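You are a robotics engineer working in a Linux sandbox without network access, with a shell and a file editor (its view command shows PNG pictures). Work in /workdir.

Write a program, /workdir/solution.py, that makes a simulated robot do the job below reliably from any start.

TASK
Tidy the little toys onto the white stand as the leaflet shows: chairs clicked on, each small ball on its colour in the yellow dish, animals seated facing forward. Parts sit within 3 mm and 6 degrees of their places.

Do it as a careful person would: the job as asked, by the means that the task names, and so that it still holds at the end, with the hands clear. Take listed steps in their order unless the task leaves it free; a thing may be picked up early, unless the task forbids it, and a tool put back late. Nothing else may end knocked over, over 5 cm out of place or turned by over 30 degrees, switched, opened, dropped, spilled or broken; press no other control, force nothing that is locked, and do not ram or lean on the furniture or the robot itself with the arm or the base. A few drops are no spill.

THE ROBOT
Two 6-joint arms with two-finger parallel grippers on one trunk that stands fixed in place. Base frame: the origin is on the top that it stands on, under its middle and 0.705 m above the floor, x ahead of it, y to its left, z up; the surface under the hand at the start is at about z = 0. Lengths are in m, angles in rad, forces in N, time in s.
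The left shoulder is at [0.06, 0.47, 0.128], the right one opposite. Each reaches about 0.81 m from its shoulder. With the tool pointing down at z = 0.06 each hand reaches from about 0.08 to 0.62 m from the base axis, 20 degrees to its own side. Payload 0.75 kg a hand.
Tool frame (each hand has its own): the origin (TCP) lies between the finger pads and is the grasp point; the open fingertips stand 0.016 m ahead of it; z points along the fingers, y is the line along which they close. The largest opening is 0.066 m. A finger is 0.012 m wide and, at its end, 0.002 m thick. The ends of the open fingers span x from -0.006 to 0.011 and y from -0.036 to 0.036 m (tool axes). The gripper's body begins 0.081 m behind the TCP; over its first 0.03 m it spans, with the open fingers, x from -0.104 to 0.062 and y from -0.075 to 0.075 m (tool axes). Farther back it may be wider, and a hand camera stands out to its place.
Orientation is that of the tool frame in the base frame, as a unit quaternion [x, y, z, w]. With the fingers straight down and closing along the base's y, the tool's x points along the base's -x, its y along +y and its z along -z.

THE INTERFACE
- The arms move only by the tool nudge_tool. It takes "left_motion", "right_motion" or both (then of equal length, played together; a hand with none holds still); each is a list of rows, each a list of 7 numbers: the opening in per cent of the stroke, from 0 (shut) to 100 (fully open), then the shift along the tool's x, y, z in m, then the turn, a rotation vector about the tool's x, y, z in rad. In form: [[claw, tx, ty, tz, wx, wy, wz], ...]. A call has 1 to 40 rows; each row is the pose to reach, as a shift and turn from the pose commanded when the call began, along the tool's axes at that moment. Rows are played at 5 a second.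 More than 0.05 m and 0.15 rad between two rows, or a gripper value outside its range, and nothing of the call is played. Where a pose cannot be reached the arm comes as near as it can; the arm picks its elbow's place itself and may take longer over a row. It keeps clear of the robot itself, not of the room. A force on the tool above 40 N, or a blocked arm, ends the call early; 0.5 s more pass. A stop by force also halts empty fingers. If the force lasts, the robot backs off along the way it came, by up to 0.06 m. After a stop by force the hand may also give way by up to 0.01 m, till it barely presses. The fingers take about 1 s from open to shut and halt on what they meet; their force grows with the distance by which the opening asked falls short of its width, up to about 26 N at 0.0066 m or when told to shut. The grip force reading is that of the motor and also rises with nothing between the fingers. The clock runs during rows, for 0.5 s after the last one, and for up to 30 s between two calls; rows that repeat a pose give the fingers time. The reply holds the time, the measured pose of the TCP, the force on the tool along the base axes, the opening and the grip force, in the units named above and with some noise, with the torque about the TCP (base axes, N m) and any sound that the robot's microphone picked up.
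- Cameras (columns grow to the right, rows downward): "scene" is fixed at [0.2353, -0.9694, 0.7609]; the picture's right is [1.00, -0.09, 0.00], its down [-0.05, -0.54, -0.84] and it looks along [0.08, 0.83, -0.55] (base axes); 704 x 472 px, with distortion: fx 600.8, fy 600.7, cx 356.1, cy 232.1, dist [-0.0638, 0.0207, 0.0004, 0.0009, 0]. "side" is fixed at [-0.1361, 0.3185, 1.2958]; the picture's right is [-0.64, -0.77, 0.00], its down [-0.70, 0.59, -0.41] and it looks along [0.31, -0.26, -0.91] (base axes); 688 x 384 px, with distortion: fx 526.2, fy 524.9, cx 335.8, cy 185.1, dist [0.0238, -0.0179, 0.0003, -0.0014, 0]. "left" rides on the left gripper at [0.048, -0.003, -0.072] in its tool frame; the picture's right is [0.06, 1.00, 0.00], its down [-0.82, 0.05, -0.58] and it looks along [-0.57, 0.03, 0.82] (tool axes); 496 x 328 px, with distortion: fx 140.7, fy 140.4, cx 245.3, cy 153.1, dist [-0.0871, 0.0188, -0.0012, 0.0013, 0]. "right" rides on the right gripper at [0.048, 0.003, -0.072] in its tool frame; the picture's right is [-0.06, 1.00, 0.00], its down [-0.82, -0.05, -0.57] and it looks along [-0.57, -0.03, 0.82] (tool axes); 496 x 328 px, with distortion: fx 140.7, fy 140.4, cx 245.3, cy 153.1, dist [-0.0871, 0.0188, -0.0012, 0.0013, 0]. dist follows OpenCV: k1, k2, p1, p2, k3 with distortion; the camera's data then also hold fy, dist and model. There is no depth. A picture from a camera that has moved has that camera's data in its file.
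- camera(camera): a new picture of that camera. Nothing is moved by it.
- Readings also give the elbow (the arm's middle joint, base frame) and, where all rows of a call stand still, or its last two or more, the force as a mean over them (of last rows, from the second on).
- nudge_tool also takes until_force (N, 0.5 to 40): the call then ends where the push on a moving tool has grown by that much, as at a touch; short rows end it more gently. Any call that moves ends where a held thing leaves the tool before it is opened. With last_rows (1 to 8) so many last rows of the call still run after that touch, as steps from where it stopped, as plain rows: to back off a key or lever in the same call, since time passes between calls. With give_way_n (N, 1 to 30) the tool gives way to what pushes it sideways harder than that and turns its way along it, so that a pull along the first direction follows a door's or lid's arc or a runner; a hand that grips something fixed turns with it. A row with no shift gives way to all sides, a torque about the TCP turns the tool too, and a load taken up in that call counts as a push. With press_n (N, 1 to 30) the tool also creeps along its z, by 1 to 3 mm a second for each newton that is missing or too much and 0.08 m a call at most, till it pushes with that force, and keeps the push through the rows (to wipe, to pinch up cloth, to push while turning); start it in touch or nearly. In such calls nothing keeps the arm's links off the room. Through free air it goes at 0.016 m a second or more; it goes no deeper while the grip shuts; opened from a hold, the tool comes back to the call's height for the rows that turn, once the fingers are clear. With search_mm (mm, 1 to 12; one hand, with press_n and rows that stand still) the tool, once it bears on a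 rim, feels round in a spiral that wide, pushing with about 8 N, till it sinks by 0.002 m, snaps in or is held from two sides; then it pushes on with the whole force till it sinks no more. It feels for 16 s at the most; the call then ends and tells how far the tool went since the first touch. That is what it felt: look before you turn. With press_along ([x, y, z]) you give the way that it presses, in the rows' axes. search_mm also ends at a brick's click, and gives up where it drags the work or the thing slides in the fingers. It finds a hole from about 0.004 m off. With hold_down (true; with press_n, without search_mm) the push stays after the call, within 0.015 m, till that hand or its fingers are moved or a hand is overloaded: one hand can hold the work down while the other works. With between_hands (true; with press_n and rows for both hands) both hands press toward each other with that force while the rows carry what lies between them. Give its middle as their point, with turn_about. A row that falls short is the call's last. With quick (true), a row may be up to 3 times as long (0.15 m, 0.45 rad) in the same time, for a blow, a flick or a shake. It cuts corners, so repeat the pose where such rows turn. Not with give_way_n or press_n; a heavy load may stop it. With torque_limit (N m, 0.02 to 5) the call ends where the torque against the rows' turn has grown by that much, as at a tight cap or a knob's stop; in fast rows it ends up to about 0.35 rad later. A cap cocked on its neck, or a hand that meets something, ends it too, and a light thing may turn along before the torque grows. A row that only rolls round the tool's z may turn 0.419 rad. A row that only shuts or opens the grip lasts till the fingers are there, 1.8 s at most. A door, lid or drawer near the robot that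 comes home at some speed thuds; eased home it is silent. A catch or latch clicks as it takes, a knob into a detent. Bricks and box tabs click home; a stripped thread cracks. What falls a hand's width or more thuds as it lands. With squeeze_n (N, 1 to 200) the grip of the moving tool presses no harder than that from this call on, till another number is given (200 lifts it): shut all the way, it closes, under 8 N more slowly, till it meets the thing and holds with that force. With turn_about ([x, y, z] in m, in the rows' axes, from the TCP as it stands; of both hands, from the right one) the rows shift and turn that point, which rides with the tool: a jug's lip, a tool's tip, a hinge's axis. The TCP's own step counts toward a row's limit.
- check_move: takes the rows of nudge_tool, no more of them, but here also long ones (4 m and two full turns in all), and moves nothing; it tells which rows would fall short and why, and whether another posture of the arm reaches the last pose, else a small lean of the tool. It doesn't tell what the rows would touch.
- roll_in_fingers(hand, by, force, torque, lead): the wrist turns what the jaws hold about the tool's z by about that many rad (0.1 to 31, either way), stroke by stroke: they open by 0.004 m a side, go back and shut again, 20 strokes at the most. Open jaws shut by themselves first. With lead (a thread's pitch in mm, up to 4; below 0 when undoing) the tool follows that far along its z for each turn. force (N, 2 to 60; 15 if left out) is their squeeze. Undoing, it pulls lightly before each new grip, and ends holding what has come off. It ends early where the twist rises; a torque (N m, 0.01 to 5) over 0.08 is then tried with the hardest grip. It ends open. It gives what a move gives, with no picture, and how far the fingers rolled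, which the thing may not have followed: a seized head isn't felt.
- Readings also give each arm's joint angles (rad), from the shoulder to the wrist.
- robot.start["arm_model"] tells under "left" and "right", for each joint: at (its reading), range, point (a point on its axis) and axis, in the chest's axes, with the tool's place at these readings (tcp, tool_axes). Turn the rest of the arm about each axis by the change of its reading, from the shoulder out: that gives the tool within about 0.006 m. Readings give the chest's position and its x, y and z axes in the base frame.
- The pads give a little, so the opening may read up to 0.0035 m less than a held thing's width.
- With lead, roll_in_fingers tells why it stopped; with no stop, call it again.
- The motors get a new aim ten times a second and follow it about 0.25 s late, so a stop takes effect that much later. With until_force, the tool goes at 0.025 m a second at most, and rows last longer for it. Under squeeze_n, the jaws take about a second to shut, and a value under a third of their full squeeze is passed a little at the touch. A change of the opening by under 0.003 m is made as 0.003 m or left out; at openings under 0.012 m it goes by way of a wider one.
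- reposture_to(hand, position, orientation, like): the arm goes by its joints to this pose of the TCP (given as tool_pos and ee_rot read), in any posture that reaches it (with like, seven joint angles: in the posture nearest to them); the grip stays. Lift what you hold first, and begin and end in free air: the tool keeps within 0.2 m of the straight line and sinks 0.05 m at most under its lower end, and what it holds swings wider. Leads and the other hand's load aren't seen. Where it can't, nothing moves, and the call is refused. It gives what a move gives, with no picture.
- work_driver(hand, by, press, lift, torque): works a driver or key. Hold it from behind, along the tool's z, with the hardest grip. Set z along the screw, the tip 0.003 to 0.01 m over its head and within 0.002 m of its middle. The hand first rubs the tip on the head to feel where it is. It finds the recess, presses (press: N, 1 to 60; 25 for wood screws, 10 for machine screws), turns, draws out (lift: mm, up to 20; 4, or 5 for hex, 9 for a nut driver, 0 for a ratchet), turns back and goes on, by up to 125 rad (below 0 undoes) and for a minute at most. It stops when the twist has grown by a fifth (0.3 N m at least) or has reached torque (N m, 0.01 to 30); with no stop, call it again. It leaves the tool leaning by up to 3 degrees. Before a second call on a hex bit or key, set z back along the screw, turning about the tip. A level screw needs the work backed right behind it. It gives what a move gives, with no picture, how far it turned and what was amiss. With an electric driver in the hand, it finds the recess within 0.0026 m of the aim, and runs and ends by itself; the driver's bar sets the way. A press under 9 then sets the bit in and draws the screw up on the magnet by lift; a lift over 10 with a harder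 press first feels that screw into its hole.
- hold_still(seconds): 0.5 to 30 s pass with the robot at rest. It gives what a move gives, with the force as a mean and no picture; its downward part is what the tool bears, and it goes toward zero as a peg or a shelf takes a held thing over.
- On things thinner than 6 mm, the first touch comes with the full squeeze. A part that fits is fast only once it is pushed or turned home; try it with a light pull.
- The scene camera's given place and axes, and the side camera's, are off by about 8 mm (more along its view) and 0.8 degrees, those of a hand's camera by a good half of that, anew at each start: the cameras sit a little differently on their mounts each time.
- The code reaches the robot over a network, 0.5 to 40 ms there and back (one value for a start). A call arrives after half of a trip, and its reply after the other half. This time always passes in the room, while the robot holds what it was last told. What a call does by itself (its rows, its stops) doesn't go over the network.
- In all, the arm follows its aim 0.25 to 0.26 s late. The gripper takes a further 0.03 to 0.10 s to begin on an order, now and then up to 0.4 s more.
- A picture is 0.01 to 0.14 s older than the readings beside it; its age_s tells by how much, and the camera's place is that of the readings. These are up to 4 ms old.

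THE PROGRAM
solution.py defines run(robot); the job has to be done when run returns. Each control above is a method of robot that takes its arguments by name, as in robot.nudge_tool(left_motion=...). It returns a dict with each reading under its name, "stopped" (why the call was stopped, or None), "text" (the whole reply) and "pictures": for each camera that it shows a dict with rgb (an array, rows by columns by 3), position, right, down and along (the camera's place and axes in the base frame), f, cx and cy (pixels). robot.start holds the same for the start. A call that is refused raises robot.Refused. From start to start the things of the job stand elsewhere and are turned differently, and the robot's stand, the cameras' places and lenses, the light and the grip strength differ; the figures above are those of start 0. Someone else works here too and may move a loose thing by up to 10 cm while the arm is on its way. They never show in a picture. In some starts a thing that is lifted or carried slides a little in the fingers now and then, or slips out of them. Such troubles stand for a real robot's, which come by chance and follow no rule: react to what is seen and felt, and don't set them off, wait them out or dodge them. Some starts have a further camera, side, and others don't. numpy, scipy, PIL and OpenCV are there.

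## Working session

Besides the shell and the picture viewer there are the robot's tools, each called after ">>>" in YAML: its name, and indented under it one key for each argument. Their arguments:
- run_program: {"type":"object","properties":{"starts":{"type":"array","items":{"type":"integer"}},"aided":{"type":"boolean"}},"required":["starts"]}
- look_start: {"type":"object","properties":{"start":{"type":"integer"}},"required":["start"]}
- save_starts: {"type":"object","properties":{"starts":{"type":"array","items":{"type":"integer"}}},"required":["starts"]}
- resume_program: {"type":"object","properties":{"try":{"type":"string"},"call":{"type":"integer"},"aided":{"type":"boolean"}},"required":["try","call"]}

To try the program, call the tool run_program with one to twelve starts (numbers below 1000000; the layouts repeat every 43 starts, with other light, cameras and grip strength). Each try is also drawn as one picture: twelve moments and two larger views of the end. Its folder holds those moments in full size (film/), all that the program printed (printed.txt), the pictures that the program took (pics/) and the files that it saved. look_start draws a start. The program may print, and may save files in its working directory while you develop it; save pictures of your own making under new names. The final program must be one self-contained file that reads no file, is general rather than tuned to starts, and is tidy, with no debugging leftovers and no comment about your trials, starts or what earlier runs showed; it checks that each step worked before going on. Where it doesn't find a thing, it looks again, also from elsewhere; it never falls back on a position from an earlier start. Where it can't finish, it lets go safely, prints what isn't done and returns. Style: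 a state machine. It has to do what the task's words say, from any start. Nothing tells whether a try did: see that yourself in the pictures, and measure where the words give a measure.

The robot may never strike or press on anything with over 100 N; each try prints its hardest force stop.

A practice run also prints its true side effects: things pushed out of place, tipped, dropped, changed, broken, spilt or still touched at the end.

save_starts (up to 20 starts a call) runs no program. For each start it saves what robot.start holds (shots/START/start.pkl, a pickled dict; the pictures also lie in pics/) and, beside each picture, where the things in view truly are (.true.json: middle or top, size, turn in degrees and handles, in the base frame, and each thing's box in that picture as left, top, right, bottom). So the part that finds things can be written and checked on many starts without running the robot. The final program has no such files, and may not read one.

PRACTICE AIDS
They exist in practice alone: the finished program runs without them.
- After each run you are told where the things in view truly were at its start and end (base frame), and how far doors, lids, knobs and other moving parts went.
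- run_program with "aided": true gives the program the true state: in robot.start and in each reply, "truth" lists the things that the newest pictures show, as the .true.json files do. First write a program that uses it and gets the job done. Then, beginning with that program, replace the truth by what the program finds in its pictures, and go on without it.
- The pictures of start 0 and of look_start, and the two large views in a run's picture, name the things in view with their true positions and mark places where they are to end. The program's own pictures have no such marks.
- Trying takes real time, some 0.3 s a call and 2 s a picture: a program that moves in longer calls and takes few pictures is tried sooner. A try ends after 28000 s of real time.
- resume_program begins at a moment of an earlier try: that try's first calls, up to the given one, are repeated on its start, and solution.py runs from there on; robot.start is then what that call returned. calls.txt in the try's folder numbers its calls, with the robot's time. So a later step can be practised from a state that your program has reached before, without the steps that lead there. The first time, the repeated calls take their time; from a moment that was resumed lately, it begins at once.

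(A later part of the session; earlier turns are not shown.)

```bash
cd /workdir && cat src/d_vision.py src/d_zsearch.py
```

```text
# ---------------------------------------------------------------- pictures

FAR = 9.0


def chromaticity(rgb):
    total = rgb.sum(-1) + 3.0
    return (rgb[..., 0] - rgb[..., 1]) / total, ((rgb[..., 0] + rgb[..., 1]) / 2 - rgb[..., 2]) / total, total / 3


def colour_fit(name, a, b, blur=0.0):
    """Density of a colour at the chromaticity (a, b)."""
    a0, b0, a1, b1, width = COLOURS[name]
    length = np.hypot(a1 - a0, b1 - b0)
    along = np.clip(((a - a0) * (a1 - a0) + (b - b0) * (b1 - b0)) / length ** 2, 0, 1)
    variance = width ** 2 + blur ** 2
    miss = ((a - a0 - along * (a1 - a0)) ** 2 + (b - b0 - along * (b1 - b0)) ** 2) / variance
    return (1 + miss / 8) ** -5 / (6.3 * variance + 2.5 * np.sqrt(variance) * length)


def white_balanced(rgb):
    """The picture with the gains that bring its whites and its wood to their known colours."""
    sample = cv2.resize(rgb, (62, 41), interpolation=cv2.INTER_AREA).reshape(-1, 3)
    sample = sample[sample.sum(1) > np.percentile(sample.sum(1), 45)]
    red, blue = [grid.ravel() for grid in np.meshgrid(np.linspace(-0.2, 0.14, 18), np.linspace(-0.16, 0.3, 24))]
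    gains = np.exp(np.c_[red, 0 * red, blue]).astype(np.float32)
    a, b, _ = chromaticity(sample[None] * gains[:, None])
    score = np.log(colour_fit("white", a, b + 0.01) + colour_fit("wood", a, b) + 5).mean(1)
    return rgb * gains[np.argmax(score - 2 * red ** 2 - 2 * (blue - 0.05) ** 2)]


class View:
    """A picture with its lens, the camera's pose and the chance of each colour at each pixel."""

    def __init__(self, picture):
        rgb = white_balanced(picture["rgb"].astype(np.float32))
        self.size = np.array(rgb.shape[1::-1])
        self.focal = np.array([picture["f"], picture.get("fy", picture["f"])])
        self.centre = np.array([picture["cx"], picture["cy"]])
        self.dist = np.array(picture.get("dist", np.zeros(5)), float)
        axes = Rotation.from_matrix(np.c_[picture["right"], picture["down"], picture["along"]]).as_matrix()
        self.frame = pose(picture["position"], axes)
        self.riders = []  # what rides with the camera: shapes and their poses in its frame
        a, b, level = chromaticity(cv2.GaussianBlur(rgb, (0, 0), 0.6))
        bright = np.percentile(level, 97)
        self.ycc = cv2.cvtColor(rgb / bright, cv2.COLOR_RGB2YCrCb) * np.float32([1, 2.2, 2.2])
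        chance = np.stack([colour_fit(name, a, b, 0.7 / level) for name in COLOURS], -1)
        dark = 1 / (1 + np.exp(np.clip((level / bright - 0.27) / 0.04, -30, 30)))
        black = chance[..., :2].sum(-1) * dark
        chance[..., :2] *= 1 - dark[..., None]
        chance = np.dstack([chance, black, np.full_like(black, 0.3)])
        self.chance = (chance / chance.sum(-1, keepdims=True)).astype(np.float32)

    def _distort(self, xy):
        k1, k2, p1, p2, k3 = self.dist
        x, y = xy[..., 0], xy[..., 1]
        r2 = x * x + y * y
        gain = 1 + r2 * (k1 + r2 * (k2 + r2 * k3))
        return np.stack([x * gain + 2 * p1 * x * y + p2 * (r2 + 2 * x * x),
                         y * gain + p1 * (r2 + 2 * y * y) + 2 * p2 * x * y], -1)

    def project(self, points):
        local = (points - self.frame[:3, 3]) @ self.frame[:3, :3]
        limit = 1.3 * self.size.max() / self.focal[0] / 2
        xy = np.clip(local[..., :2] / np.maximum(local[..., 2:], 1e-4), -limit, limit)
        return self._distort(xy) * self.focal + self.centre

    def rays(self, pixels):
        seen = (np.asarray(pixels, float) - self.centre) / self.focal
        xy = seen.copy()
        for _ in range(8):
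            xy += 0.9 * (seen - self._distort(xy))
        return unit(np.c_[xy, np.ones(len(xy))]) @ self.frame[:3, :3].T

    def inside(self, pixels, margin=3):
        return ((pixels > margin) & (pixels < self.size - 1 - margin)).all(-1)

    def trace(self, pixels, things):
        """Depth, face, colour and number of the thing (shape and pose) that each pixel shows."""
        rays, count = self.rays(pixels), len(pixels)
        depth, face = np.full(count, np.inf), np.full(count, -1)
        colour, owner = np.full(count, ANY), np.full(count, -1)
        for index, (shape, frame) in enumerate([*things, *[(shape, self.frame @ at) for shape, at in self.riders]]):
            far, part = shape.cast(apply(inverse(frame), self.frame[:3, 3]), rays @ frame[:3, :3])
            hit = far < depth
            depth[hit], face[hit], owner[hit] = far[hit], part[hit], index
            colour[hit] = shape.colours[part[hit] // FACES]
        return depth, face, colour, owner

    def depths(self, things):
        """A coarse picture of the distance to the things and the hand, their outlines a little widened."""
        columns, rows = np.meshgrid(*[np.arange(1, size, 3) for size in self.size])
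        depth = np.minimum(self.trace(np.c_[columns.ravel(), rows.ravel()], things)[0], FAR).reshape(rows.shape)
        depth[rows > 0.65 * self.size[1]] = 0
        return cv2.resize(cv2.erode(depth, np.ones((3, 3))), tuple(self.size), interpolation=cv2.INTER_NEAREST)

    def nearest(self, pixels):
        """Rows and columns of the nearest pixels."""
        return tuple(np.moveaxis(np.clip(np.rint(pixels), 0, self.size - 1).astype(int), -1, 0)[::-1])

    def chance_of(self, colours, pixels):
        """Chance of the given colours at the nearest pixels; zero for 'any'."""
        return self.chance[(*self.nearest(pixels), colours)] * (colours != ANY)

    def shows(self, point):
        """Whether the point is in the picture and not behind the hand."""
        pixel = self.project(point[None])
        return bool(self.inside(pixel, 6)[0] and pixel[0, 1] < 0.6 * self.size[1] and self.trace(pixel, [])[3][0] < 0)


class Outline:
    """The visible edges of a shape in a view, with the colours to be expected on both sides."""

    def __init__(self, view, shape, frame, others=()):
        self.view = view
        eye = view.frame[:3, 3]
        bevelled, self.tangents, self.weight, self.points = shape.contour(apply(inverse(frame), eye))
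        self.index = np.arange(len(self.points))
        pixels, normals = self.place(frame)
        steps = np.minimum(norm(np.diff(pixels, axis=0, prepend=pixels[:1]), axis=1), 1.5)
        keep = (np.diff(np.cumsum(steps) // 1.5, prepend=0) > 0) & view.inside(pixels)
        pixels, normals = pixels[keep], normals[keep]
        self._keep(keep)
        probes = pixels + np.array([-1.8, -0.5, 0.5, 1.8])[:, None, None] * normals
        depth, face, colour, owner = [column.reshape(4, -1) for column in
                                      view.trace(probes.reshape(-1, 2), [(shape, frame), *others])]
        distance = norm(apply(frame, self.points) - eye, axis=1)
        slack = 0.7 * MM + 1.2 * distance / view.focal[0]
        with np.errstate(invalid="ignore"):
            step = (face[1] != face[2]) | (owner[1] != owner[2]) | (abs(depth[1] - depth[2]) > 2 * slack)
        own = ((owner[1:3] == 0) & (abs(depth[1:3] - distance) < 6 * slack)).any(0)
        covered = ((owner > 0) & (depth < distance - 2 * slack)).any(0)
        visible = step & own & ~covered & (depth[1:3].max(0) > distance - slack)
        self.colours = colour[1:3]
        self.weight = self.weight * np.where((colour[0] == colour[1]) & (colour[2] == colour[3]), 1, 0.4)
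        self.colours = self.colours[:, visible]
        self._keep(visible)
        self.points = bevelled[self.index]

    def _keep(self, keep):
        self.points, self.tangents = self.points[keep], self.tangents[keep]
        self.weight, self.index = self.weight[keep], self.index[keep]

    def place(self, frame):
        pixels = self.view.project(apply(frame, self.points))
        along = unit(self.view.project(apply(frame, self.points + 1e-4 * self.tangents)) - pixels)
        return pixels, along[:, ::-1] * [1, -1]

    def measure(self, frame, reach):
        """Looks along each normal for the edge: its pixel, the normal and the trust in it."""
        view, (pixels, normals) = self.view, self.place(frame)
        steps = np.arange(-reach - 3, reach + 3.1, 0.5)
        track = pixels[:, None] + steps[:, None] * normals[:, None]
        aside = 0.8 * normals[:, None, ::-1] * [1, -1]
        profile = sum(cv2.remap(view.ycc, (track + k * aside).astype(np.float32), None, cv2.INTER_CUBIC,
                                borderMode=cv2.BORDER_REPLICATE) for k in (-1, 0, 1)) / 3
        first, second = [view.chance_of(colour[:, None], track) for colour in self.colours]
        side = first - second
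        side = side[:, :-2] + side[:, 1:-1] + side[:, 2:]
        drop = (side[:, 1:-9] - side[:, 9:-1]) / 3
        slope = profile[:, 2:] - profile[:, :-2]
        jump = unit(profile[:, 2:-2][:, 6:] - profile[:, 2:-2][:, :-6])[:, 1:-1]
        before, here, after = [(slope[:, k:k + jump.shape[1]] * jump).sum(-1) for k in (4, 5, 6)]
        steps = steps[6:-6]
        contrast = here / (profile[:, 6:-6, 0] + 0.15)
        known = (drop > 0.3) & (self.colours[0] != self.colours[1])[:, None]
        plain = (abs(steps) <= 1.5) & (reach <= 2.5) & (drop > -0.3) & (contrast > 0.035)
        score = np.sqrt(np.maximum(contrast, 0)) * np.exp(-(steps / reach) ** 2 / 1.5)
        score *= ((here >= before) & (here > after)) * np.where(known, 0.5 + drop, 0.2 * plain)
        rows, best = np.arange(len(pixels)), score.argmax(1)
        before, here, after = before[rows, best], here[rows, best], after[rows, best]
        shift = steps[best] + np.clip(0.25 * (before - after) / (before - 2 * here + after - 1e-9), -0.3, 0.3)
        trust = (score[rows, best] > 0) * np.where(known[rows, best], 1, 0.35)
        return pixels + shift[:, None] * normals, normals, trust * np.minimum(1, contrast[rows, best] / 0.12)


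class Fit:
    """A shape's pose fitted to its edges in one or more views, and how well it agrees with them."""

    def __init__(self, views, shape, start, prior, others=(), reaches=(6, 4, 2.5, 2, 2), expected=None):
        self.frame, self.information = start, np.zeros((6, 6))
        self.count = self.support = 0.0
        expected = start if expected is None else expected
        for reach in reaches:
            outlines = [Outline(view, shape, self.frame, others) for view in views]
            outlines = [outline for outline in outlines if len(outline.points) > 3]
            if not outlines:
                self.count = self.support = 0.0
                return
            marks = [outline.measure(self.frame, reach) for outline in outlines]
            weight = np.concatenate([outline.weight * mark[2] for outline, mark in zip(outlines, marks)])
            for scale in (reach / 2, reach / 3, reach / 4, reach / 4):
                rows = [self._rows(outline, *mark[:2]) for outline, mark in zip(outlines, marks)]
                miss, slopes = [np.concatenate(column) for column in zip(*rows)]
                robust = weight / (1 + (miss / scale) ** 2 / 2) ** 2
                self.information = (slopes.T * robust) @ slopes / max(1.0, scale) ** 2
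                pull = slopes.T @ (robust * miss) / max(1.0, scale) ** 2 - prior @ offset(self.frame, expected)
                self.frame = moved(self.frame, np.linalg.solve(self.information + prior, pull))
        clear = np.concatenate([outline.weight * (outline.colours[0] != outline.colours[1]) for outline in outlines])
        self.count = robust.sum()
        self.support = (clear * (weight > 0) / (1 + (miss / 0.7) ** 4)).sum() / (clear.sum() + 3)

    def _rows(self, outline, marks, normals):
        points = apply(self.frame, outline.points)
        pixels = outline.view.project(points)
        slope = np.stack([((outline.view.project(points + 1e-5 * axis) - pixels) * normals).sum(1) / 1e-5
                          for axis in np.eye(3)], 1)
        return ((marks - pixels) * normals).sum(1), np.c_[slope, np.cross(points - self.frame[:3, 3], slope)]


# ---------------------------------------------------------------- finding things

class Grid:
    """Cells over the table top, as far as the arms reach."""

    def __init__(self, pitch):
        self.pitch, self.corner = pitch, np.array([-0.12, -0.64])
        self.shape = (int(0.84 / pitch), int(1.28 / pitch))
        self.xy = np.stack(np.indices(self.shape), -1) * pitch + self.corner

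    def points(self, height):
        return np.dstack([self.xy, np.full(self.shape, height)]).reshape(-1, 3)

    def cells(self, points):
        index = np.clip(np.rint((points[..., :2] - self.corner) / self.pitch), 0, np.subtract(self.shape, 1))
        return tuple(np.moveaxis(index.astype(int), -1, 0))

    def disc(self, radius):
        return cv2.getStructuringElement(cv2.MORPH_ELLIPSE, (2 * round(radius / self.pitch) + 1,) * 2)


COARSE, FINE = Grid(5 * MM), Grid(2.5 * MM)


def patches_of(thing, views, others, count):
    """Where the views agree on a patch of the thing's colour and size, the likeliest first."""
    points, seen, hits = COARSE.points(thing.resting + thing.patch[2]), 0, 0
    for view in views:
        pixels = view.project(points)
        unexplained = view.inside(pixels) * (view.depths(others)[view.nearest(pixels)] == FAR)
        weight = unexplained * (1 - view.chance_of(BLACK, pixels)) / ((points - view.frame[:3, 3]) ** 2).sum(1)
        seen, hits = seen + weight, hits + weight * view.chance_of(thing.colour, pixels)
    share = (hits / (seen + 0.5)).reshape(COARSE.shape)
    inner, outer = COARSE.disc(thing.width), COARSE.disc(2 * thing.width)
    score = cv2.filter2D(share, -1, inner / inner.sum()) - 0.6 * cv2.filter2D(share, -1, outer / outer.sum())
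    peaks = np.flatnonzero((score == cv2.dilate(score, inner)) & (score > 0.12))
    return points[peaks[np.argsort(-score.ravel()[peaks])][:count]]


class Surroundings:
    """The pixels around a place in several views, to tell how well a thing's colours agree with them."""

    def __init__(self, thing, views, centre, radius, others):
        self.thing, self.samples = thing, []
        across = np.stack(np.meshgrid(*[np.linspace(-1, 1, 44)] * 2), -1).reshape(-1, 2)
        across = radius * across[norm(across, axis=1) <= 1]
        telling = np.setdiff1d(thing.shape.colours, [COLOUR["wood"], BLACK, ANY])
        for view in views:
            sight = unit(centre - view.frame[:3, 3])
            first = unit(np.cross(sight, view.frame[:3, 1]))
            pixels = view.project(centre + across @ [first, np.cross(sight, first)])
            pixels = pixels[view.inside(pixels) & (pixels[:, 1] < 0.65 * view.size[1])]
            depth, _, colour, _ = view.trace(pixels, others)
            chance = view.chance[view.nearest(pixels)]
            stray = (chance[:, telling] * (colour[:, None] != telling)).sum(1) * (colour != BLACK)
            self.samples.append((view.frame[:3, 3], view.rays(pixels), depth, chance, stray))

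    def agreement(self, frame):
        """Overlap of the expected and the seen colours, from 0 to 1."""
        shape, common, total = self.thing.shape, 0.0, 10.0
        for eye, rays, other_depth, chance, stray in self.samples:
            depth, face = shape.cast(apply(inverse(frame), eye), rays @ frame[:3, :3])
            own, colour = depth < other_depth, shape.colours[face // FACES]
            expected = chance[np.arange(len(rays)), colour]
            common += np.where(colour >= BLACK, 1 - chance[:, self.thing.colour] / 2, expected)[own].sum()
            total += own.sum() + stray[~own].sum()
        return common / total


def best_fit(thing, views, others, start, prior, reaches=(6, 4, 2.5, 2), yaws=None):
    """The thing fitted near the start pose, at the heading that explains the views best; the fit gets a score."""
    yaws = thing.yaws if yaws is None else yaws
    radius = norm(thing.patch - thing.shape.middle) + 1.15 * thing.shape.radius + 5 * MM
    around, fits, tried = Surroundings(thing, views, apply(start, thing.patch), radius, others), [], []
    for _ in range(3):
        pivot = apply(start, thing.patch)
        starts = pose(pivot, yaw=yaws) @ shifted(start, -pivot)
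        for start in starts[np.argsort([-around.agreement(frame) for frame in starts])[:2]]:
            if not any(norm(offset(start, frame)[3:]) < 5 * DEG for frame in tried):
                fit = Fit(views, thing.shape, start, prior + thing.steady, others, reaches)
                fit.score = around.agreement(fit.frame) * np.sqrt(fit.support)
                fits.append(fit)
                tried.append(fit.frame)
        best = max(fits, key=lambda fit: fit.score)
        start = best.frame
    return best


def search(thing, views, others, prior, places=4, reaches=(6, 4, 2.5, 2)):
    """The best fit of the thing anywhere in the views, or None."""
    fits = []
    for place in patches_of(thing, views, others, places):
        near = sorted([view for view in views if view.shows(place)], key=lambda view: norm(view.frame[:3, 3] - place))
        if near:
            fits.append(best_fit(thing, near[:4], others, pose(place - thing.patch), prior, reaches))
    return max(fits, key=lambda fit: fit.score, default=None)
```

```bash
cd /workdir && cat src/e_arm.py src/f_hand.py src/g_terrain.py src/h_parts.py
```

```text
# ---------------------------------------------------------------- arms

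class Chain:
    """Kinematics of an arm. Joints: heading, shoulder, elbow, forearm roll, wrist pitch, wrist roll."""

    def __init__(self, start, side):
        model = start["arm_model"][side]
        _, shoulder, _, elbow, _, wrist, _ = np.array(model["point"])
        self.shoulder = shoulder + start["chest position"]
        self.upper, self.fore, self.hand = norm(elbow - shoulder), norm(wrist - elbow), norm(model["tcp"] - wrist)
        ahead = np.cross(model["axis"][1], UP)
        self.crook = np.arctan2((elbow - shoulder) @ ahead, (elbow - shoulder)[2]) - model["at"][1]
        self.low, self.high = np.array(model["range"])[[0, 1, 3, 4, 5, 6]].T

    def forward(self, joints):
        heading, shoulder, elbow, forearm, pitch, roll = np.moveaxis(joints, -1, 0)
        upper = about(2, heading) @ about(1, shoulder + self.crook)
        fore = about(2, heading) @ about(1, shoulder + elbow)
        tool = fore @ about(2, forearm) @ about(1, pitch) @ about(2, roll)
        return pose(self.shoulder + self.upper * upper[..., 2] + self.fore * fore[..., 2] + self.hand * tool[..., 2], tool)

    def backward(self, frames, least_bend=0.0):
        """The joints for tool poses; the elbow keeps its least bend for those out of reach."""
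        wrist = frames[..., :3, 3] - self.hand * frames[..., :3, 2] - self.shoulder
        heading, far = np.arctan2(wrist[..., 1], wrist[..., 0]), norm(wrist, axis=-1)
        bend = np.arccos(np.clip((far ** 2 - self.upper ** 2 - self.fore ** 2) / (2 * self.upper * self.fore), -1, 1))
        bend = np.maximum(bend, least_bend)
        upper = np.arccos(wrist[..., 2] / far) - np.arctan2(self.fore * np.sin(bend),
                                                            self.upper + self.fore * np.cos(bend))
        rest = np.swapaxes(about(2, heading) @ about(1, upper + bend), -1, -2) @ frames[..., :3, :3]
        return np.stack([heading, upper - self.crook, bend + self.crook, np.arctan2(rest[..., 1, 2], rest[..., 0, 2]),
                         np.arccos(np.clip(rest[..., 2, 2], -1, 1)), np.arctan2(rest[..., 2, 1], -rest[..., 2, 0])], -1)

    def slopes(self, joints):
        """How each joint shifts and turns the tool."""
        frames = self.forward(joints + np.vstack([np.zeros(6), 1e-5 * np.eye(6)]))
        return offset(frames[1:], frames[0]).T / 1e-5

    def room(self, joints):
        """The least angle by which the joints stay inside their working ranges."""
        low = np.maximum(self.low, [-np.pi, -np.pi, self.crook + 0.3, -1.5, 0.3, -np.pi])
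        high = np.minimum(self.high, [np.pi, np.pi, np.pi, 1.5, np.pi, np.pi])
        return np.minimum(joints - low, high - joints).min(-1)


class Stopped(Exception):
    """A move ended early."""


class Arm:
    """An arm with its calibration, moved so that its joints' friction is made up for."""

    FRICTION = np.array([2.5, 20.0, 6.5, 2.0, 4.0, 3.5]) * 1e-3
    STROKE = 66 * MM

    def __init__(self, robot, side):
        self.robot, self.side, self.chain = robot, side, Chain(robot.start, side)
        self.bias = np.zeros(6)
        self.correct(np.zeros(18))
        self.opening, self.heard = self.STROKE, ""
        self.read(robot.start)
        self.command = self.reading

    def correct(self, errors):
        """Takes on errors of the joints' readings, of the arm's foot and of the tool's place on the wrist."""
        self.offsets = errors[:6]
        self.base, self.trim = moved(np.eye(4), errors[6:].reshape(2, 6))

    def read(self, reply):
        self.reply, self.gap = reply, reply[self.side + "_finger_gap"]
        self.heard += str(reply.get("heard", ""))
        self.force = np.array(reply[self.side + "_ft_force"])
        self.reading = pose(reply[self.side + "_tool_pos"], Rotation.from_quat(reply[self.side + "_ee_rot"]).as_matrix())
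        self.joints = self.chain.backward(self.reading)

    @property
    def tool(self):
        return self.tool_at(self.joints)

    def tool_at(self, joints):
        return self.base @ self.chain.forward(joints + self.offsets) @ self.trim

    def joints_for(self, frames, least_bend=0.0):
        return wrap(self.chain.backward(inverse(self.base) @ frames @ inverse(self.trim), least_bend) - self.offsets)

    def send(self, commands):
        """Plays joint commands as rows of tool poses, in as many rows and calls as their limits ask for."""
        frames = [self.command]
        for frame in self.chain.forward(np.array(commands)):
            last, step = frames[-1], offset(frame, frames[-1])
            count = int(max(norm(step[:3]) / 0.048, norm(step[3:]) / 0.145)) + 1
            frames += [moved(last, step * (index + 1) / count) for index in range(count)]
        frames = np.array(frames[1:])
        claw = float(np.clip(100 * self.opening / self.STROKE, 0, 100))
        while len(frames):
            rows = []
            for step in inverse(self.command) @ frames[:40]:
                if norm(turn_of(step)) > 2.8 or abs(turn_of(step)[:2]).max() > 1.4:
                    break
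                rows.append([claw, *map(float, step[:3, 3]), *map(float, turn_of(step))])
            self.read(self.robot.nudge_tool(**{self.side + "_motion": rows}))
            self.command, frames = frames[len(rows) - 1], frames[len(rows):]
            if self.reply["stopped"]:
                self.command = self.reading
                raise Stopped(self.reply["stopped"])

    def follow(self, path, gain=0.8):
        """Moves through a list of joint angles, then takes the strain off the joints."""
        sense, turning, commands = np.zeros(6), self.joints, []
        for joints in path:
            sense = np.where(abs(joints - turning) > 0.7e-3, np.sign(joints - turning), sense)
            turning = np.where((joints - turning) * sense > 0, joints, turning)
            commands.append(joints + self.bias + sense * self.FRICTION)
        self.send(commands + [commands[-1]] * 2 + [path[-1] + self.bias])
        self.bias = np.clip(self.bias + gain * abs(sense) * (path[-1] - self.joints), -0.03, 0.03)

    def paced(self, path, pace=0.03):
        """The path in even rows, easing in and out."""
        steps = offset(self.tool_at(path[1:]), self.tool_at(path[:-1]))
        rows = np.r_[0, np.cumsum(np.maximum(norm(steps[:, :3], axis=1) / pace, norm(steps[:, 3:], axis=1) / 0.105) + 1e-9)]
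        count = int(1.3 * rows[-1]) + 1
        share = np.arange(1, count + 1) / count
        share -= 0.25 * np.sin(2 * np.pi * share) / (2 * np.pi)
        return np.array([np.interp(share * rows[-1], rows, joint) for joint in path.T]).T

    def go(self, target, pace=0.03):
        """Moves along the straight line to a tool pose nearby."""
        line = moved(self.tool, np.linspace(0, 1, 9)[:, None] * offset(target, self.tool))
        self.follow(self.paced(self.joints_for(line), pace))

    def settle(self, target, level=0.5 * MM, height=1.0 * MM, tries=8):
        """Brings the TCP onto the target; the last millimetres are left to the shoulder and the wrist."""
        for _ in range(tries):
            miss = offset(target, self.tool)
            if norm(miss[:2]) < level and abs(miss[2]) < height and norm(miss[3:5]) < 1.5 * DEG > 2 * abs(miss[5]):
                return True
            if norm(miss[:3]) > 5 * MM or norm(miss[3:5]) > 1.3 * DEG:
                self.go(target, 0.01)
                continue
            weight = np.array([1, 1, 0.6, 0.02, 0.02, 0.05])
            slopes = self.chain.slopes(self.joints + self.offsets)[:, [1, 3, 4, 5]]
            step = np.zeros(6)
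            step[[1, 3, 4, 5]] = np.linalg.lstsq(slopes * weight[:, None], miss * weight, rcond=None)[0]
            self.follow([self.joints + step * (abs(step) > [0, 1.5e-3, 0, 1e-3, 1e-3, 6e-3])], 0.4)
        return False

    def push(self, target):
        """Moves slowly to a pose that something may bar; the height still left."""
        self.follow(self.paced(self.joints_for(np.array([self.tool, target])), 0.003), 0)
        return (self.tool - target)[2, 3]

    def grip(self, opening, rows=7):
        """Stops pushing where the tool is, and moves the fingers."""
        self.opening = opening
        self.send([self.joints + self.bias] * rows)

    def restart(self):
        """Makes the commanded pose known again after a stop."""
        reply = self.reply
        place = {"position": reply[self.side + "_tool_pos"], "orientation": reply[self.side + "_ee_rot"]}
        self.command, self.bias = self.reading, np.zeros(6)
        self.read(self.robot.reposture_to(hand=self.side, like=reply[self.side + "_joint angles"], **place))


DOWN = np.diag([-1.0, 1.0, -1.0])


def hand_balls(opening):
    """Balls (centre and radius, in the tool's frame) that cover the hand."""
    tips = np.array([(8.6, 0, 16.5), (8.6, 2, 16.5), (-1.4, 0, 16.5), (-1.4, 2, 16.5)])
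    roots = np.array([(26, 4, -44), (24, 27, -39), (-28, 7, -56), (-28, 25, -56)])
    finger = np.linspace(tips, roots, 7).reshape(-1, 3) + (0, opening / MM / 2, 0)
    body = [(0, y, -111, 30) for y in (-45, -15, 15, 45)] + [(48, 0, -86, 18), (45, 0, -112, 20), (-45, 0, -120, 25),
                                                           (-80, 0, -116, 28), (0, 0, -150, 42), (0, 0, -200, 45)]
    return np.vstack([np.c_[np.vstack([finger, finger * (1, -1, 1)]), np.zeros(2 * len(finger))], body]) * MM


class Hand(Arm):
    """An arm with the camera on its gripper."""

    def __init__(self, robot, side):
        super().__init__(robot, side)
        self.load = self.held = None  # the part in the fingers, and its pose in the tool's frame
        view, fingers = View(robot.start["pictures"][side]), finger_shape(self.gap)
        self.stated = view.frame = inverse(self.reading) @ view.frame
        fits = [Fit([view], fingers, pose(9 * MM * (np.array(shift) - 1)), spread(5, 5, 0.3, 0.3),
                    reaches=(14, 10, 6, 4, 2.5, 2), expected=np.eye(4)) for shift in np.ndindex(3, 3, 3)]
        self.mount = inverse(max(fits, key=lambda fit: fit.count).frame) @ self.stated

    def balls(self):
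        if self.load is None:
            return hand_balls(self.opening)
        points = apply(self.held, self.load.points)
        return np.vstack([hand_balls(self.gap), np.c_[points, np.zeros(len(points))]])

    def view_of(self, reply):
        view = View(reply["pictures"][self.side])
        view.hand, view.joints = self, self.chain.backward(view.frame @ inverse(self.stated))
        view.riders.append((finger_shape(self.gap), inverse(self.mount)))
        return self.placed(view)

    def placed(self, view):
        view.tool = self.tool_at(view.joints)
        view.frame = view.tool @ self.mount
        return view

    def look(self):
        view = self.view_of(self.robot.camera(camera=self.side))
        if self.load is not None:
            self.load.frame = view.tool @ self.held
        return view

    def viewpoints(self, point, ranges, leans):
        """Tool poses, all around, from which the camera sees the point clear of the fingers."""
        bearing, lean, yaw, far = [values.ravel() for values in np.meshgrid(
            np.arange(12) * 30 * DEG, np.multiply(leans, DEG), np.arange(12) * 30 * DEG, ranges)]
        rotation = about(2, bearing) @ about(1, lean) @ about(2, yaw - bearing) @ DOWN
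        return pose(point, rotation) @ pose(-self.mount[:3, 3] - far[:, None] * unit(UP - 0.12 * AHEAD))


class Calibration:
    """Estimates the errors of both arms, with the stand's place, from sightings of the stand."""

    DEVIATIONS = np.r_[np.array([0.5, 0.5, 0.5, 5, 5, 5]) * DEG, deviations(3, 3, 0.2, 0.6), deviations(1.2, 1.2, 0.3, 0.1)]

    def __init__(self, hands):
        self.hands, self.sightings = hands, {hand: [] for hand in hands}
        self.stand, self.misses = None, np.zeros(0)

    def add(self, view, fit):
        doubt = 0.3 * np.linalg.inv(fit.information + spread(30, 30, 10, 10)) + np.diag(deviations(0.15, 0.15, 0.07, 0.07) ** 2)
        self.sightings[view.hand].append((view.joints, inverse(view.tool) @ fit.frame, np.linalg.inv(np.linalg.cholesky(doubt))))
        if self.stand is None:
            self.stand = pose(fit.frame[:3, 3] * (1, 1, 0), yaw=yaw_of(fit.frame))
            self.unknowns = np.r_[np.zeros(36), self.stand[:2, 3] / MM, yaw_of(fit.frame) / DEG]

    def _residuals(self, unknowns):
        self.stand, misses = pose((*unknowns[36:38] * MM, 0), yaw=unknowns[38] * DEG), []
        for hand, errors in zip(self.hands, unknowns[:36].reshape(2, 18)):
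            hand.correct(errors * self.DEVIATIONS)
            if self.sightings[hand]:
                joints, seen, weights = map(np.array, zip(*self.sightings[hand]))
                misses.append((weights @ offset(hand.tool_at(joints) @ seen, self.stand)[..., None])[..., 0])
        self.misses = np.vstack(misses)
        return np.r_[self.misses.ravel(), unknowns[:36]]

    def solve(self):
        self.unknowns = least_squares(self._residuals, self.unknowns, loss="soft_l1", f_scale=2, max_nfev=40).x
        self._residuals(self.unknowns)


# ---------------------------------------------------------------- keeping clear

TRUNK_RADIUS = 45 * MM


def unexplored_ground():
    """Heights to reckon with before the table has been seen; more of them far from the robot."""
    return 0.14 + np.maximum(FINE.xy[..., 0] - 0.45, 0)


def explored_ground(views, things):
    """Heights to reckon with, with mounds where the views show neither table nor things; and where it is smooth."""
    points, plain, strange, rough, seen = FINE.points(8 * MM), 0, 0.5, 5.0, 5.0
    for view in views:
        pixels, far = view.project(points), norm(points - view.frame[:3, 3], axis=1)
        table = (view.chance[..., COLOUR["wood"]] + view.chance[..., BLACK])[view.nearest(pixels)]
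        depth, weight = view.depths(things)[view.nearest(pixels)], view.inside(pixels) / far ** 4
        plain = plain + weight * np.where(depth == FAR, table, 0.1 * (depth > 0.12))
        strange = strange + weight * (depth == FAR) * (1 - table)
        sharp, soft = [cv2.GaussianBlur(view.ycc[..., 0], (0, 0), blur)[view.nearest(pixels)] for blur in (0.8, 2.5)]
        rough = rough + weight * (depth == FAR) * abs(sharp - soft) / (soft + 0.02)
        seen = seen + weight * (depth == FAR)
    taken = (strange > plain).reshape(FINE.shape).astype(np.uint8)
    taken = cv2.morphologyEx(cv2.morphologyEx(taken, cv2.MORPH_OPEN, FINE.disc(5 * MM)), cv2.MORPH_CLOSE, FINE.disc(12 * MM))
    inward = cv2.distanceTransform(taken, cv2.DIST_L2, 5) * FINE.pitch
    heights = np.where(inward > 0, np.minimum(15 * MM + 2.2 * inward, 0.2), 5 * MM)
    smooth = cv2.blur((rough / seen).reshape(FINE.shape), (3, 3)) < 0.06
    return np.where(norm(FINE.xy, axis=-1) < TRUNK_RADIUS, 0.3, heights), smooth & (inward == 0)


class Terrain:
    """Everything on the table as columns, with the distance to them from any point above."""

    LEVEL, TOP = 4 * MM, 0.26

    def __init__(self, heights, things=()):
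        heights = heights.copy()
        for shape, frame in things:
            middle = apply(frame, shape.middle)
            near = norm(FINE.xy - middle[:2], axis=-1) < shape.radius
            eye = middle * (1, 1, 0) + FAR * UP
            rays = unit(np.c_[FINE.xy[near], np.full(near.sum(), middle[2])] - eye)
            depth, _ = shape.cast(apply(inverse(frame), eye), rays @ frame[:3, :3])
            heights[near] = np.maximum(heights[near], FAR + depth * rays[:, 2])
        self.heights, layers = heights, [np.zeros(FINE.shape, np.float32)]
        for level in np.arange(self.LEVEL, self.TOP, self.LEVEL):
            aside = cv2.distanceTransform((heights < level).astype(np.uint8), cv2.DIST_L2, 5)
            layers.append(np.minimum(np.maximum(np.minimum(aside, 200) - 0.5, 0) * FINE.pitch, layers[-1] + self.LEVEL))
        self.layers = np.array(layers, np.float32)

    def distance(self, points):
        level = np.clip(points[..., 2] / self.LEVEL, 0, len(self.layers) - 1).astype(int)
        cells = FINE.cells(points)
        return np.minimum(self.layers[(level, *cells)] + np.maximum(points[..., 2] - self.TOP, 0) + self.LEVEL / 2,
                          points[..., 2] - self.heights[cells])

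    def clearance(self, frames, balls):
        """The least distance of the balls that ride with each of the frames."""
        return (self.distance(apply(frames, balls[:, :3])) - balls[:, 3]).min(-1)


def route(hand, goal, terrain, balls, margin=20 * MM):
    """Joint angles up, across and down to the goal pose, at the least height that keeps the margin."""
    start, best = hand.tool, (-np.inf, None)
    for level in max(start[2, 3], goal[2, 3]) + np.arange(0, 0.3, 0.015):
        rise, fall = [hand.joints_for(shifted(end, np.linspace(0, max(level - end[2, 3], 0), 8)[:, None] * UP), 0.35)
                      for end in (start, goal)]
        across = np.linspace(rise[-1], fall[-1], 40)
        path = np.vstack([hand.joints, rise[1:], across, fall[:0:-1], hand.joints_for(goal)])
        clear = terrain.clearance(hand.tool_at(path), balls)
        spare = min(clear[8:48].min() - margin, clear.min() - min(clear[0], clear[-1], margin) + 2 * MM)
        if spare > 0:
            return path
        best = max(best, (spare, path), key=lambda entry: entry[0])
    return best[1]


# ---------------------------------------------------------------- the parts

PAD = np.array([3.6, 0, 16.5]) * MM  # between the middles of the fingertips' ends


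class Thing:
    """Something to be found by a patch of its colour."""

    patch = np.zeros(3)  # the middle of that patch
    width = 0.0          # its radius
    resting = 3 * MM     # the usual height of the origin
    turns = 24           # headings worth trying in a search
    steady = 0.0         # keeps a fit from turning where a turn doesn't show

    def __init__(self, name, shape, colour):
        self.name, self.shape, self.colour, self.frame = name, shape, COLOUR[colour], None
        self.yaws = np.arange(self.turns) * 2 * np.pi / self.turns


class Stand(Thing):
    patch, width, resting, turns = np.array([*DISH_PEG, STAND_TOP]) * MM, 30 * MM, 0.0, 36

    def __init__(self):
        super().__init__("stand", stand_shape(), "yellow")


class Part(Thing):
    """Something to be gripped and put on its seat, a pose on the stand."""

    pinch = np.zeros(3)              # the point that the fingers close on
    depth = 0.0                      # how far the fingertips reach past it
    headings = np.arange(0, 360, 10)  # of the line of closing, in degrees from the y axis
    gap = opening = 0.0              # between the fingers: holding it, and on the way to it
    rise = 50 * MM                   # from the grip to where the fingertips are well above it
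    engage = 0.0                     # height over the seat from which on it is hemmed in

    def __init__(self, name, shape, colour, seat, base=None):
        super().__init__(name, shape, colour)
        self.seat, self.base = pose(np.array(seat) * MM), base
        self.seated, self.tries = False, 0
        heading, lean = [values.ravel() * DEG for values in np.meshgrid(self.headings, np.arange(-48, 49, 6))]
        self.grips = pose(self.pinch, about(2, heading) @ about(1, lean) @ DOWN) @ pose(self.depth * UP - PAD)
        self.points = shape.points[ConvexHull(shape.points).vertices]


class Chair(Part):
    patch, width = 25 * MM * UP, 28 * MM
    pinch, gap, opening, engage = 13 * MM * UP, 55.6 * MM, 66 * MM, 10.7 * MM

    def __init__(self, colour):
        super().__init__(colour + " chair", chair_shape(colour), colour, (*CHAIR_PEGS[colour], STAND_TOP))


class Dish(Part):
    patch, width = 10 * MM * UP, 60 * MM
    pinch, gap, opening, rise, engage = 8 * MM * UP, 26.4 * MM, 37 * MM, 40 * MM, 15.3 * MM

    def __init__(self):
        super().__init__("dish", dish_shape(), "yellow", (*DISH_PEG, STAND_TOP))


class Ball(Part):
    width, resting, turns, steady = 22 * MM, 27 * MM, 1, spread(1e3, 1e3, 1e-3, 1e-3)
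    depth, gap, opening, engage = 8 * MM, 46 * MM, 60 * MM, 4 * MM

    def __init__(self, colour, dish):
        seat = (*np.add(DISH_PEG, CUPS[colour]), STAND_TOP + BALL_SEAT)
        super().__init__(colour + " ball", ball_shape(colour), colour, seat, dish)


class Animal(Part):
    patch, width = np.array([0, 3, 35]) * MM, 20 * MM
    pinch, depth, headings = np.array([0, 3.2, 53.3]) * MM, 9 * MM, np.r_[40:141:10, 220:321:10]
    gap, opening, rise, engage = 36 * MM, 56 * MM, 62 * MM, 1 * MM

    def __init__(self, name, fur, features, chair):
        seat = chair.seat[:3, 3] / MM + (0, -3.75, SEAT_TOP)
        super().__init__(name, animal_shape(fur, features), fur, seat, chair)


def leaflet_parts():
    """The parts in the leaflet's order."""
    blue, red, dish = Chair("blue"), Chair("red"), Dish()
    return [blue, red, dish, *[Ball(colour, dish) for colour in CUPS],
            Animal("rabbit", "white", RABBIT, blue), Animal("bear", "brown", BEAR, red)]


def awkwardness(hand, frames, terrain, opening, rise):
    """The cost of tool poses: infinite where they, or the poses above them, are out of reach or touch something."""
    room = np.minimum(*[hand.chain.room(hand.joints_for(shifted(frames, UP * lift))) for lift in (0, rise)])
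    clear = terrain.clearance(frames, hand_balls(opening))
    lean, slant = np.pi - tilt_of(frames), abs(frames[..., 2, 1])
    cost = lean ** 2 + 3 * slant + 0.04 / np.clip(room, 0.01, 0.4) + 2 * MM / np.clip(clear, 1e-4, 15 * MM)
    return np.where((room > 0.04) & (clear > 2 * MM) & (lean < 56 * DEG) & (slant < 0.35), cost, np.inf)
```

```bash
cd /workdir && cat dev/wrap.py dev/off.py dev/data.py build.py dev/lib.py; head -88 runs/014_start0/notes.txt | cut -c1-200
```

```text
"""Logs states and fits of the job; appended to the program in practice."""
import pickle,time,json,traceback
np.set_printoptions(precision=1,suppress=True,linewidth=220)
_U=np.array([MM,MM,MM,DEG,DEG,DEG]);_OUT=open('notes.txt','w');_J={}
_N={'stand':'white toy stand','dish':'little yellow dish','red chair':'little red chair','blue chair':'little blue chair','pink ball':'small pink spiky ball','blue ball':'small blue spiky ball','green ball':'small green spiky ball','bear':'little brown bear','rabbit':'little white rabbit'}
def _note(*a):print(*a,file=_OUT,flush=True)
class _Rec:
    def __init__(s,robot):s.r=robot;s.start=robot.start;s.Refused=robot.Refused;s.log=[];s.truth={};s.clock=0;s.seen(robot.start)
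    def seen(s,r):
        for x in r.get('truth',[]):
            o=s.truth.get(x['name']);j=_J.get('job')
            if o and j and norm(np.subtract(o['centre'],x['centre']))>.004 and not any(h.load is not None and _N[h.load.name]==x['name'] for h in j.hands) and not(j.part and _N[j.part.name]==x['name'] and _J['state'] in('release',)):_note('   MOVED',x['name'],o['centre'],x['centre'],x['yaw'],x['tilt'])
            s.truth[x['name']]=x
        s.clock=r.get('clock',s.clock)
    def __getattr__(s,n):
        def f(**k):
            try:r=getattr(s.r,n)(**k)
            except s.Refused as e:_note('   REFUSED',n,e);raise
            s.log.append((n,k,r));s.seen(r)
            if r.get('heard') or r.get('stopped'):_note('   call',len(s.log),'HEARD',r.get('heard'),'STOPPED',r.get('stopped'))
            return r
        return f
def _tp(t):
    M=pose(t['centre'],yaw=t['yaw']*DEG)
    if 'ball' not in t['name']:M[2,3]=t['foot_top_z'][0]
    return M
def _rel(j,p):
    T=j.robot.truth
    if _N[p.name] not in T or _N['stand'] not in T:return ''
    t=T[_N[p.name]];M=inverse(_tp(T[_N['stand']])@p.seat)@_tp(t)
    return 'TRUE %s'%(M[:3,3]*1e3)+('' if 'ball' in p.name else ' yaw %.0f tilt %s'%(yaw_of(M)/DEG,t['tilt']))
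def _state(n):
    f=getattr(Job,n)
    def g(s):
        _J['state']=n
        if n!='choose':_note('%s %s %s call %d t %.0f'%(n.upper(),s.part.name if s.part else '',s.hand.side if s.hand else '',len(s.robot.log),s.robot.clock))
        r=f(s)
        if n=='plan':_note('   grip lean %.0f stopover %s'%(180-tilt_of(s.grip)/DEG,None if s.stopover is None else s.stopover[:3,3]*1e3))
        if n=='grasp':_note('   gap %.1f'%(s.hand.gap*1e3))
        if n=='survey':_note('   missing',[p.name for p in s.parts if p.frame is None])
        return r
    setattr(Job,n,g)
for _n in _STATES:_state(_n)
_bf=best_fit
def best_fit(thing,views,others,start,*a,**k):
    f=_bf(thing,views,others,start,*a,**k)
    if _J['state']!='survey' or (f.score>.45 and thing.name!='stand'):_note('   fit %s sc %.2f sup %.2f n %d'%(thing.name,f.score,f.support,f.count),offset(f.frame,start)/_U if _J['state'] not in('survey','find') else f.frame[:3,3]*1e3,_rel(_J['job'],thing) if _J['state'] in('release','review','lower') and thing.name!='stand' else '')
    return f
_ss=Job.sees_stand
def _s(s,v):
    o=s.stand.frame;r=_ss(s,v);d=offset(s.stand.frame,o)/_U
    if not r or abs(d[:3]).max()>1:_note('   stand',r,d)
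    return r
Job.sees_stand=_s
_pu=Arm.push
def _p(s,t):
    e=offset(s.tool,t)/_U;r=_pu(s,t);_note('   push from',e,'to',offset(s.tool,t)/_U,'f',s.force);return r
Arm.push=_p
def run(robot):
    robot=_Rec(robot);t=time.time()
    try:
        _J['state']='';j=Job(robot);_J['job']=j;j.run()
    except BaseException:_note(traceback.format_exc());raise
    finally:
        _note('END real %.0f s, cpu %.0f s, clock %.0f'%(time.time()-t,time.process_time(),robot.clock));pickle.dump(dict(log=robot.log,start=robot.start),open('log.pkl','wb'))
import sys,time,pickle;sys.path.insert(0,'/workdir/dev')
from lib import *
import data
from cls import *
np.set_printoptions(precision=1,suppress=True,linewidth=190)
U=np.array([MM,MM,MM,DEG,DEG,DEG])
class Rb:pass
def load(run):
    D=pickle.load(open('/workdir/runs/'+run+'/log.pkl','rb'));r=Rb();r.start=D['start'];r.log=D['log'];return r
def draw(view,items,sc=3,crop=True):
    im=cv2.resize(rgb(view.pic),None,fx=sc,fy=sc,interpolation=cv2.INTER_CUBIC);allp=[]
    for k,(sh,fr) in enumerate(items):
        o=Outline(view,sh,fr,items[:k]+items[k+1:])
        if len(o.points)<3:continue
        px,_=o.place(fr);m,_,t=o.measure(fr,2)
        if k==0:allp=px
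        for a,b,w in zip(px,m,t):
            cv2.circle(im,tuple(np.rint(((a+.5)*sc-.5)*4).astype(int)),3,(0,255,0) if w>0 and norm(a-b)<.7 else (255,0,255),-1,cv2.LINE_AA,2)
    if crop and len(allp):
        c=(allp.min(0)+allp.max(0))/2*sc;h=int(np.ptp(allp,axis=0).max()*sc/2*1.25)+6
        im=cv2.getRectSubPix(im,(2*h,2*h),(float(c[0]),float(c[1])))
    return im
def sheet(ims,path,cols,size=None):
    ims=[cv2.resize(i,size,interpolation=cv2.INTER_AREA if i.shape[0]>size[1] else cv2.INTER_CUBIC) if size else i for i in ims]
    while len(ims)%cols:ims.append(ims[0]*0)
    cv2.imwrite(path,np.vstack([np.hstack(ims[i:i+cols]) for i in range(0,len(ims),cols)]))
def survey(run,n=99):
    r=load(run);H={s:Hand(r,s) for s in('left','right')};cal=Calibration(list(H.values()));stand=Stand();V=[];T={}
    for rep in [r.start]+[e[2] for e in r.log if e[0]=='camera'][:n]:
        T.update({t['name']:t for t in rep.get('truth',[])})
        for s in H:
            if s in rep['pictures']:
                v=H[s].view_of(rep);v.pic=rep['pictures'][s];V.append(v)
                f=None
                if cal.stand is not None and cal.sightings[H[s]]:f=Fit([v],stand.shape,cal.stand,spread(20,15,6,10),(),(12,8,5,3,2))
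                if f is None or f.support<.8:f=search(stand,[v],[],spread(20,15,6,10),3,(12,8,5,3,2))
                if f and f.support>.8 and f.count>120:cal.add(v,f);cal.solve()
    for v in V:v.hand.placed(v)
    stand.frame=cal.stand
    return r,H,cal,stand,V,T
import pickle,json,glob,cv2,numpy as np
from scipy.spatial.transform import Rotation as Rot
NAMES={'stand':'white toy stand','dish':'little yellow dish','red chair':'little red chair','blue chair':'little blue chair','pink ball':'small pink spiky ball','blue ball':'small blue spiky ball','green ball':'small green spiky ball','bear':'little brown bear','rabbit':'little white rabbit'}
def start(s): return pickle.load(open(f'/workdir/shots/{s}/start.pkl','rb'))
def things(s):
    T={}
    for f in sorted(glob.glob(f'/workdir/shots/{s}/pics/*.true.json')):
        for t in json.load(open(f))['things']: T[t['name']]=t
    return T
def tpose(t):
    M=np.eye(4);M[:3,:3]=Rot.from_euler('z',t['yaw'],degrees=True).as_matrix();M[:3,3]=t['centre']
    if 'ball' not in t['name']: M[2,3]=t['foot_top_z'][0]
    else: M[:3,:3]=np.eye(3)
    return M
def proj(p,P):
    R=np.array([p['right'],p['down'],p['along']]);X=(P-p['position'])@R.T
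    K=np.array([[p['f'],0,p['cx']],[0,p['fy'],p['cy']],[0,0,1]])
    return cv2.projectPoints(X.reshape(-1,3),np.zeros(3),np.zeros(3),K,np.array(p['dist']))[0].reshape(P.shape[:-1]+(2,))
import glob,sys,re
s=''.join(open(f).read() for f in sorted(glob.glob('/workdir/src/*.py')))
if 'dev' in sys.argv:
    st=re.findall(r'    def (\w+)\(self\):',s[s.index('# -------- states'):])
    s+='\n\n_STATES=%r\n'%st+open('/workdir/dev/wrap.py').read()
open('/workdir/solution.py','w').write(s);compile(s,'solution.py','exec');print(len(s.splitlines()),'lines')
import glob
for _f in sorted(glob.glob('/workdir/src/[a-y]*.py')):
    exec(compile(open(_f).read(), _f, 'exec'))
SURVEY   call 0 t 0
   fit dish sc 0.75 sup 0.83 n 797 [260.  340.7   8.1] 
   fit blue chair sc 0.82 sup 0.86 n 233 [207.6 214.2   7.7] 
   fit blue chair sc 0.46 sup 0.49 n 118 [ 279.7 -373.9   -0.3] 
   fit red chair sc 0.80 sup 0.83 n 223 [295.7 208.9   6.3] 
   fit blue ball sc 0.79 sup 0.73 n 141 [ 215.3 -227.1   28.7] 
   fit pink ball sc 0.77 sup 0.77 n 137 [ 254.1 -123.    28.9] 
   fit green ball sc 0.88 sup 0.92 n 143 [ 348.2 -145.6   28.2] 
   fit rabbit sc 0.80 sup 0.85 n 207 [ 418.1 -135.5    5.8] 
   fit bear sc 0.64 sup 0.82 n 231 [ 403.  -208.2    3.6] 
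   missing []
PLAN blue chair right call 45 t 129
   grip lean 6 stopover None
APPROACH blue chair left call 46 t 149
   fit blue chair sc 0.85 sup 0.86 n 123 [-0.2 -0.6  0.  -0.  -0.1  0.4] 
   fit blue chair sc 0.84 sup 0.84 n 134 [ 0.3 -0.2 -0.2 -0.1  0.1 -1. ] 
   fit blue chair sc 0.83 sup 0.83 n 160 [-0.1  0.4  0.1 -0.  -0.1  0.9] 
GRASP blue chair left call 52 t 159
   fit blue chair sc 0.88 sup 0.90 n 179 [-0.4  0.6 -0.6  0.   0.3 -0.2] 
   gap 54.6
CARRY blue chair left call 55 t 164
LOWER blue chair left call 56 t 168
   fit blue chair sc 0.90 sup 0.92 n 174 [-0.  -0.   0.1 -0.1 -0.4  0.8] TRUE [-0.8 -0.7 43.6] yaw 0 tilt 1
   fit blue chair sc 0.88 sup 0.89 n 176 [ 0.1  0.  -0.1  0.1 -0.1  0.3] TRUE [ 0.4  0.1 13.6] yaw -1 tilt 1
   call 68 HEARD snap STOPPED None
   push from [-0.1 -0.1 16.3  0.1 -0.1 -0.1] to [ 0.5  0.6  3.5 -0.3 -0.1  0.4] f [-0.3  1.5 -3.1]
CLICK blue chair left call 68 t 184
RELEASE blue chair left call 68 t 184
   fit blue chair sc 0.87 sup 0.88 n 126 [-0.1 -0.   0.1  0.2 -0.2 -0.8] TRUE [ 0.4  0.1 -0.4] yaw -1 tilt 0
PLAN red chair left call 72 t 190
   grip lean 0 stopover None
APPROACH red chair left call 72 t 190
   fit red chair sc 0.85 sup 0.88 n 121 [ 0.8 -1.   0.8 -0.1 -0.1 -0.2] 
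   fit red chair sc 0.86 sup 0.89 n 143 [-0.1  0.   0.1 -0.2  0.   0.4] 
   fit red chair sc 0.87 sup 0.92 n 174 [-0.2  0.2 -0.1 -0.   0.4  0.2] 
GRASP red chair left call 79 t 201
   fit red chair sc 0.88 sup 0.92 n 182 [ 0.   0.1 -0.1  0.4 -0.2  0.1] 
   gap 54.6
CARRY red chair left call 82 t 205
LOWER red chair left call 83 t 208
   fit red chair sc 0.86 sup 0.94 n 187 [-0.2  0.3 -1.1  0.4  0.2  4.7] TRUE [ 1.6 -1.1 43.6] yaw 3 tilt 2
   fit red chair sc 0.85 sup 0.95 n 182 [-0.1 -0.1 -0.1 -0.2  0.7 -0.3] TRUE [ 0.1  1.2 12.6] yaw -1 tilt 1
   call 98 HEARD snap STOPPED None
   push from [-0.9  1.8 16.1 -0.8 -0.7  0.2] to [ 0.1 -0.6  4.2 -0.3 -0.1 -0. ] f [ 1.6 -3.6  2.3]
CLICK red chair left call 98 t 228
RELEASE red chair left call 98 t 228
   fit red chair sc 0.86 sup 0.91 n 129 [ 0.  -0.   0.2 -0.4 -0.7 -1. ] TRUE [ 0.8  0.1 -0.4] yaw -1 tilt 0
PLAN dish left call 102 t 234
   grip lean 0 stopover None
APPROACH dish left call 102 t 234
   fit dish sc 0.84 sup 0.92 n 377 [ 0.5  0.5  0.2 -0.7  0.2 -0.1] 
   fit dish sc 0.86 sup 0.94 n 352 [ 0.   0.3 -0.2 -0.1  0.1  0. ] 
   fit dish sc 0.89 sup 0.93 n 310 [ 0.5 -0.   0.1  0.2 -0.2 -0. ] 
GRASP dish left call 108 t 245
   call 110 HEARD None STOPPED stopped in row 7 (left hand): the held thing left the tool; the commanded pose is now the measured one
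RECOVER dish left call 110 t 249
   fit dish sc 0.26 sup 0.32 n 28 [ 0.8  1.6  0.5  3.2  2.1 -2.8] 
LET_GO dish left call 112 t 250
FIND dish left call 114 t 255
   call 117 HEARD None STOPPED stopped in row 31 (left hand): the arm was blocked (upper arm on something outside); the commanded pose is now the measured one
RECOVER dish left call 117 t 264
FIND dish left call 119 t 267
   fit dish sc 0.75 sup 0.86 n 784 [258.  341.3   8.2] 
   fit dish sc 0.18 sup 0.27 n 36 [ 526.7 -375.1    0.2] 
   fit dish sc 0.08 sup 0.29 n 59 [ 624.5 -187.6    2.9] 
PLAN dish right call 138 t 303
   grip lean 0 stopover None
APPROACH dish left call 139 t 309
   fit dish sc 0.80 sup 0.86 n 378 [ 0.8 -0.1 -0.1  0.2  0.2 -0.1] 
   fit dish sc 0.77 sup 0.82 n 348 [-0.1  0.1 -0.2  0.  -0.   0.1] 
   fit dish sc 0.77 sup 0.84 n 333 [ 0.1 -0.3 -0.  -0.6 -0.2 -0. ] 
GRASP dish left call 145 t 320
   call 147 HEARD None STOPPED stopped in row 5 (left hand): the held thing left the tool; the commanded pose is now the measured one
RECOVER dish left call 147 t 324
   fit dish sc 0.77 sup 0.83 n 304 [ -0.1   2.4 -38.3  -0.4   0.7   1.9] 
LET_GO dish left call 149 t 325
FIND dish left call 151 t 329
   call 154 HEARD None STOPPED stopped in row 12 (left hand): the arm was blocked; the commanded pose is now the measured one
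RECOVER dish left call 154 t 335
FIND dish left call 156 t 338
   fit dish sc 0.74 sup 0.81 n 729 [255.8 342.1   7.6] 
   fit dish sc 0.19 sup 0.30 n 36 [ 526.2 -372.5    1.8] 
   fit dish sc 0.08 sup 0.30 n 66 [ 625.9 -181.4    0.3] 
PLAN rabbit right call 175 t 376
   grip lean 12 stopover None
APPROACH rabbit right call 175 t 376
   fit rabbit sc 0.78 sup 0.85 n 83 [-0.2  0.1  0.6 -0.  -0.3  0.3] 
   fit rabbit sc 0.79 sup 0.86 n 94 [ 0.5 -0.2  0.3 -0.4 -0.5  0.2] 
```

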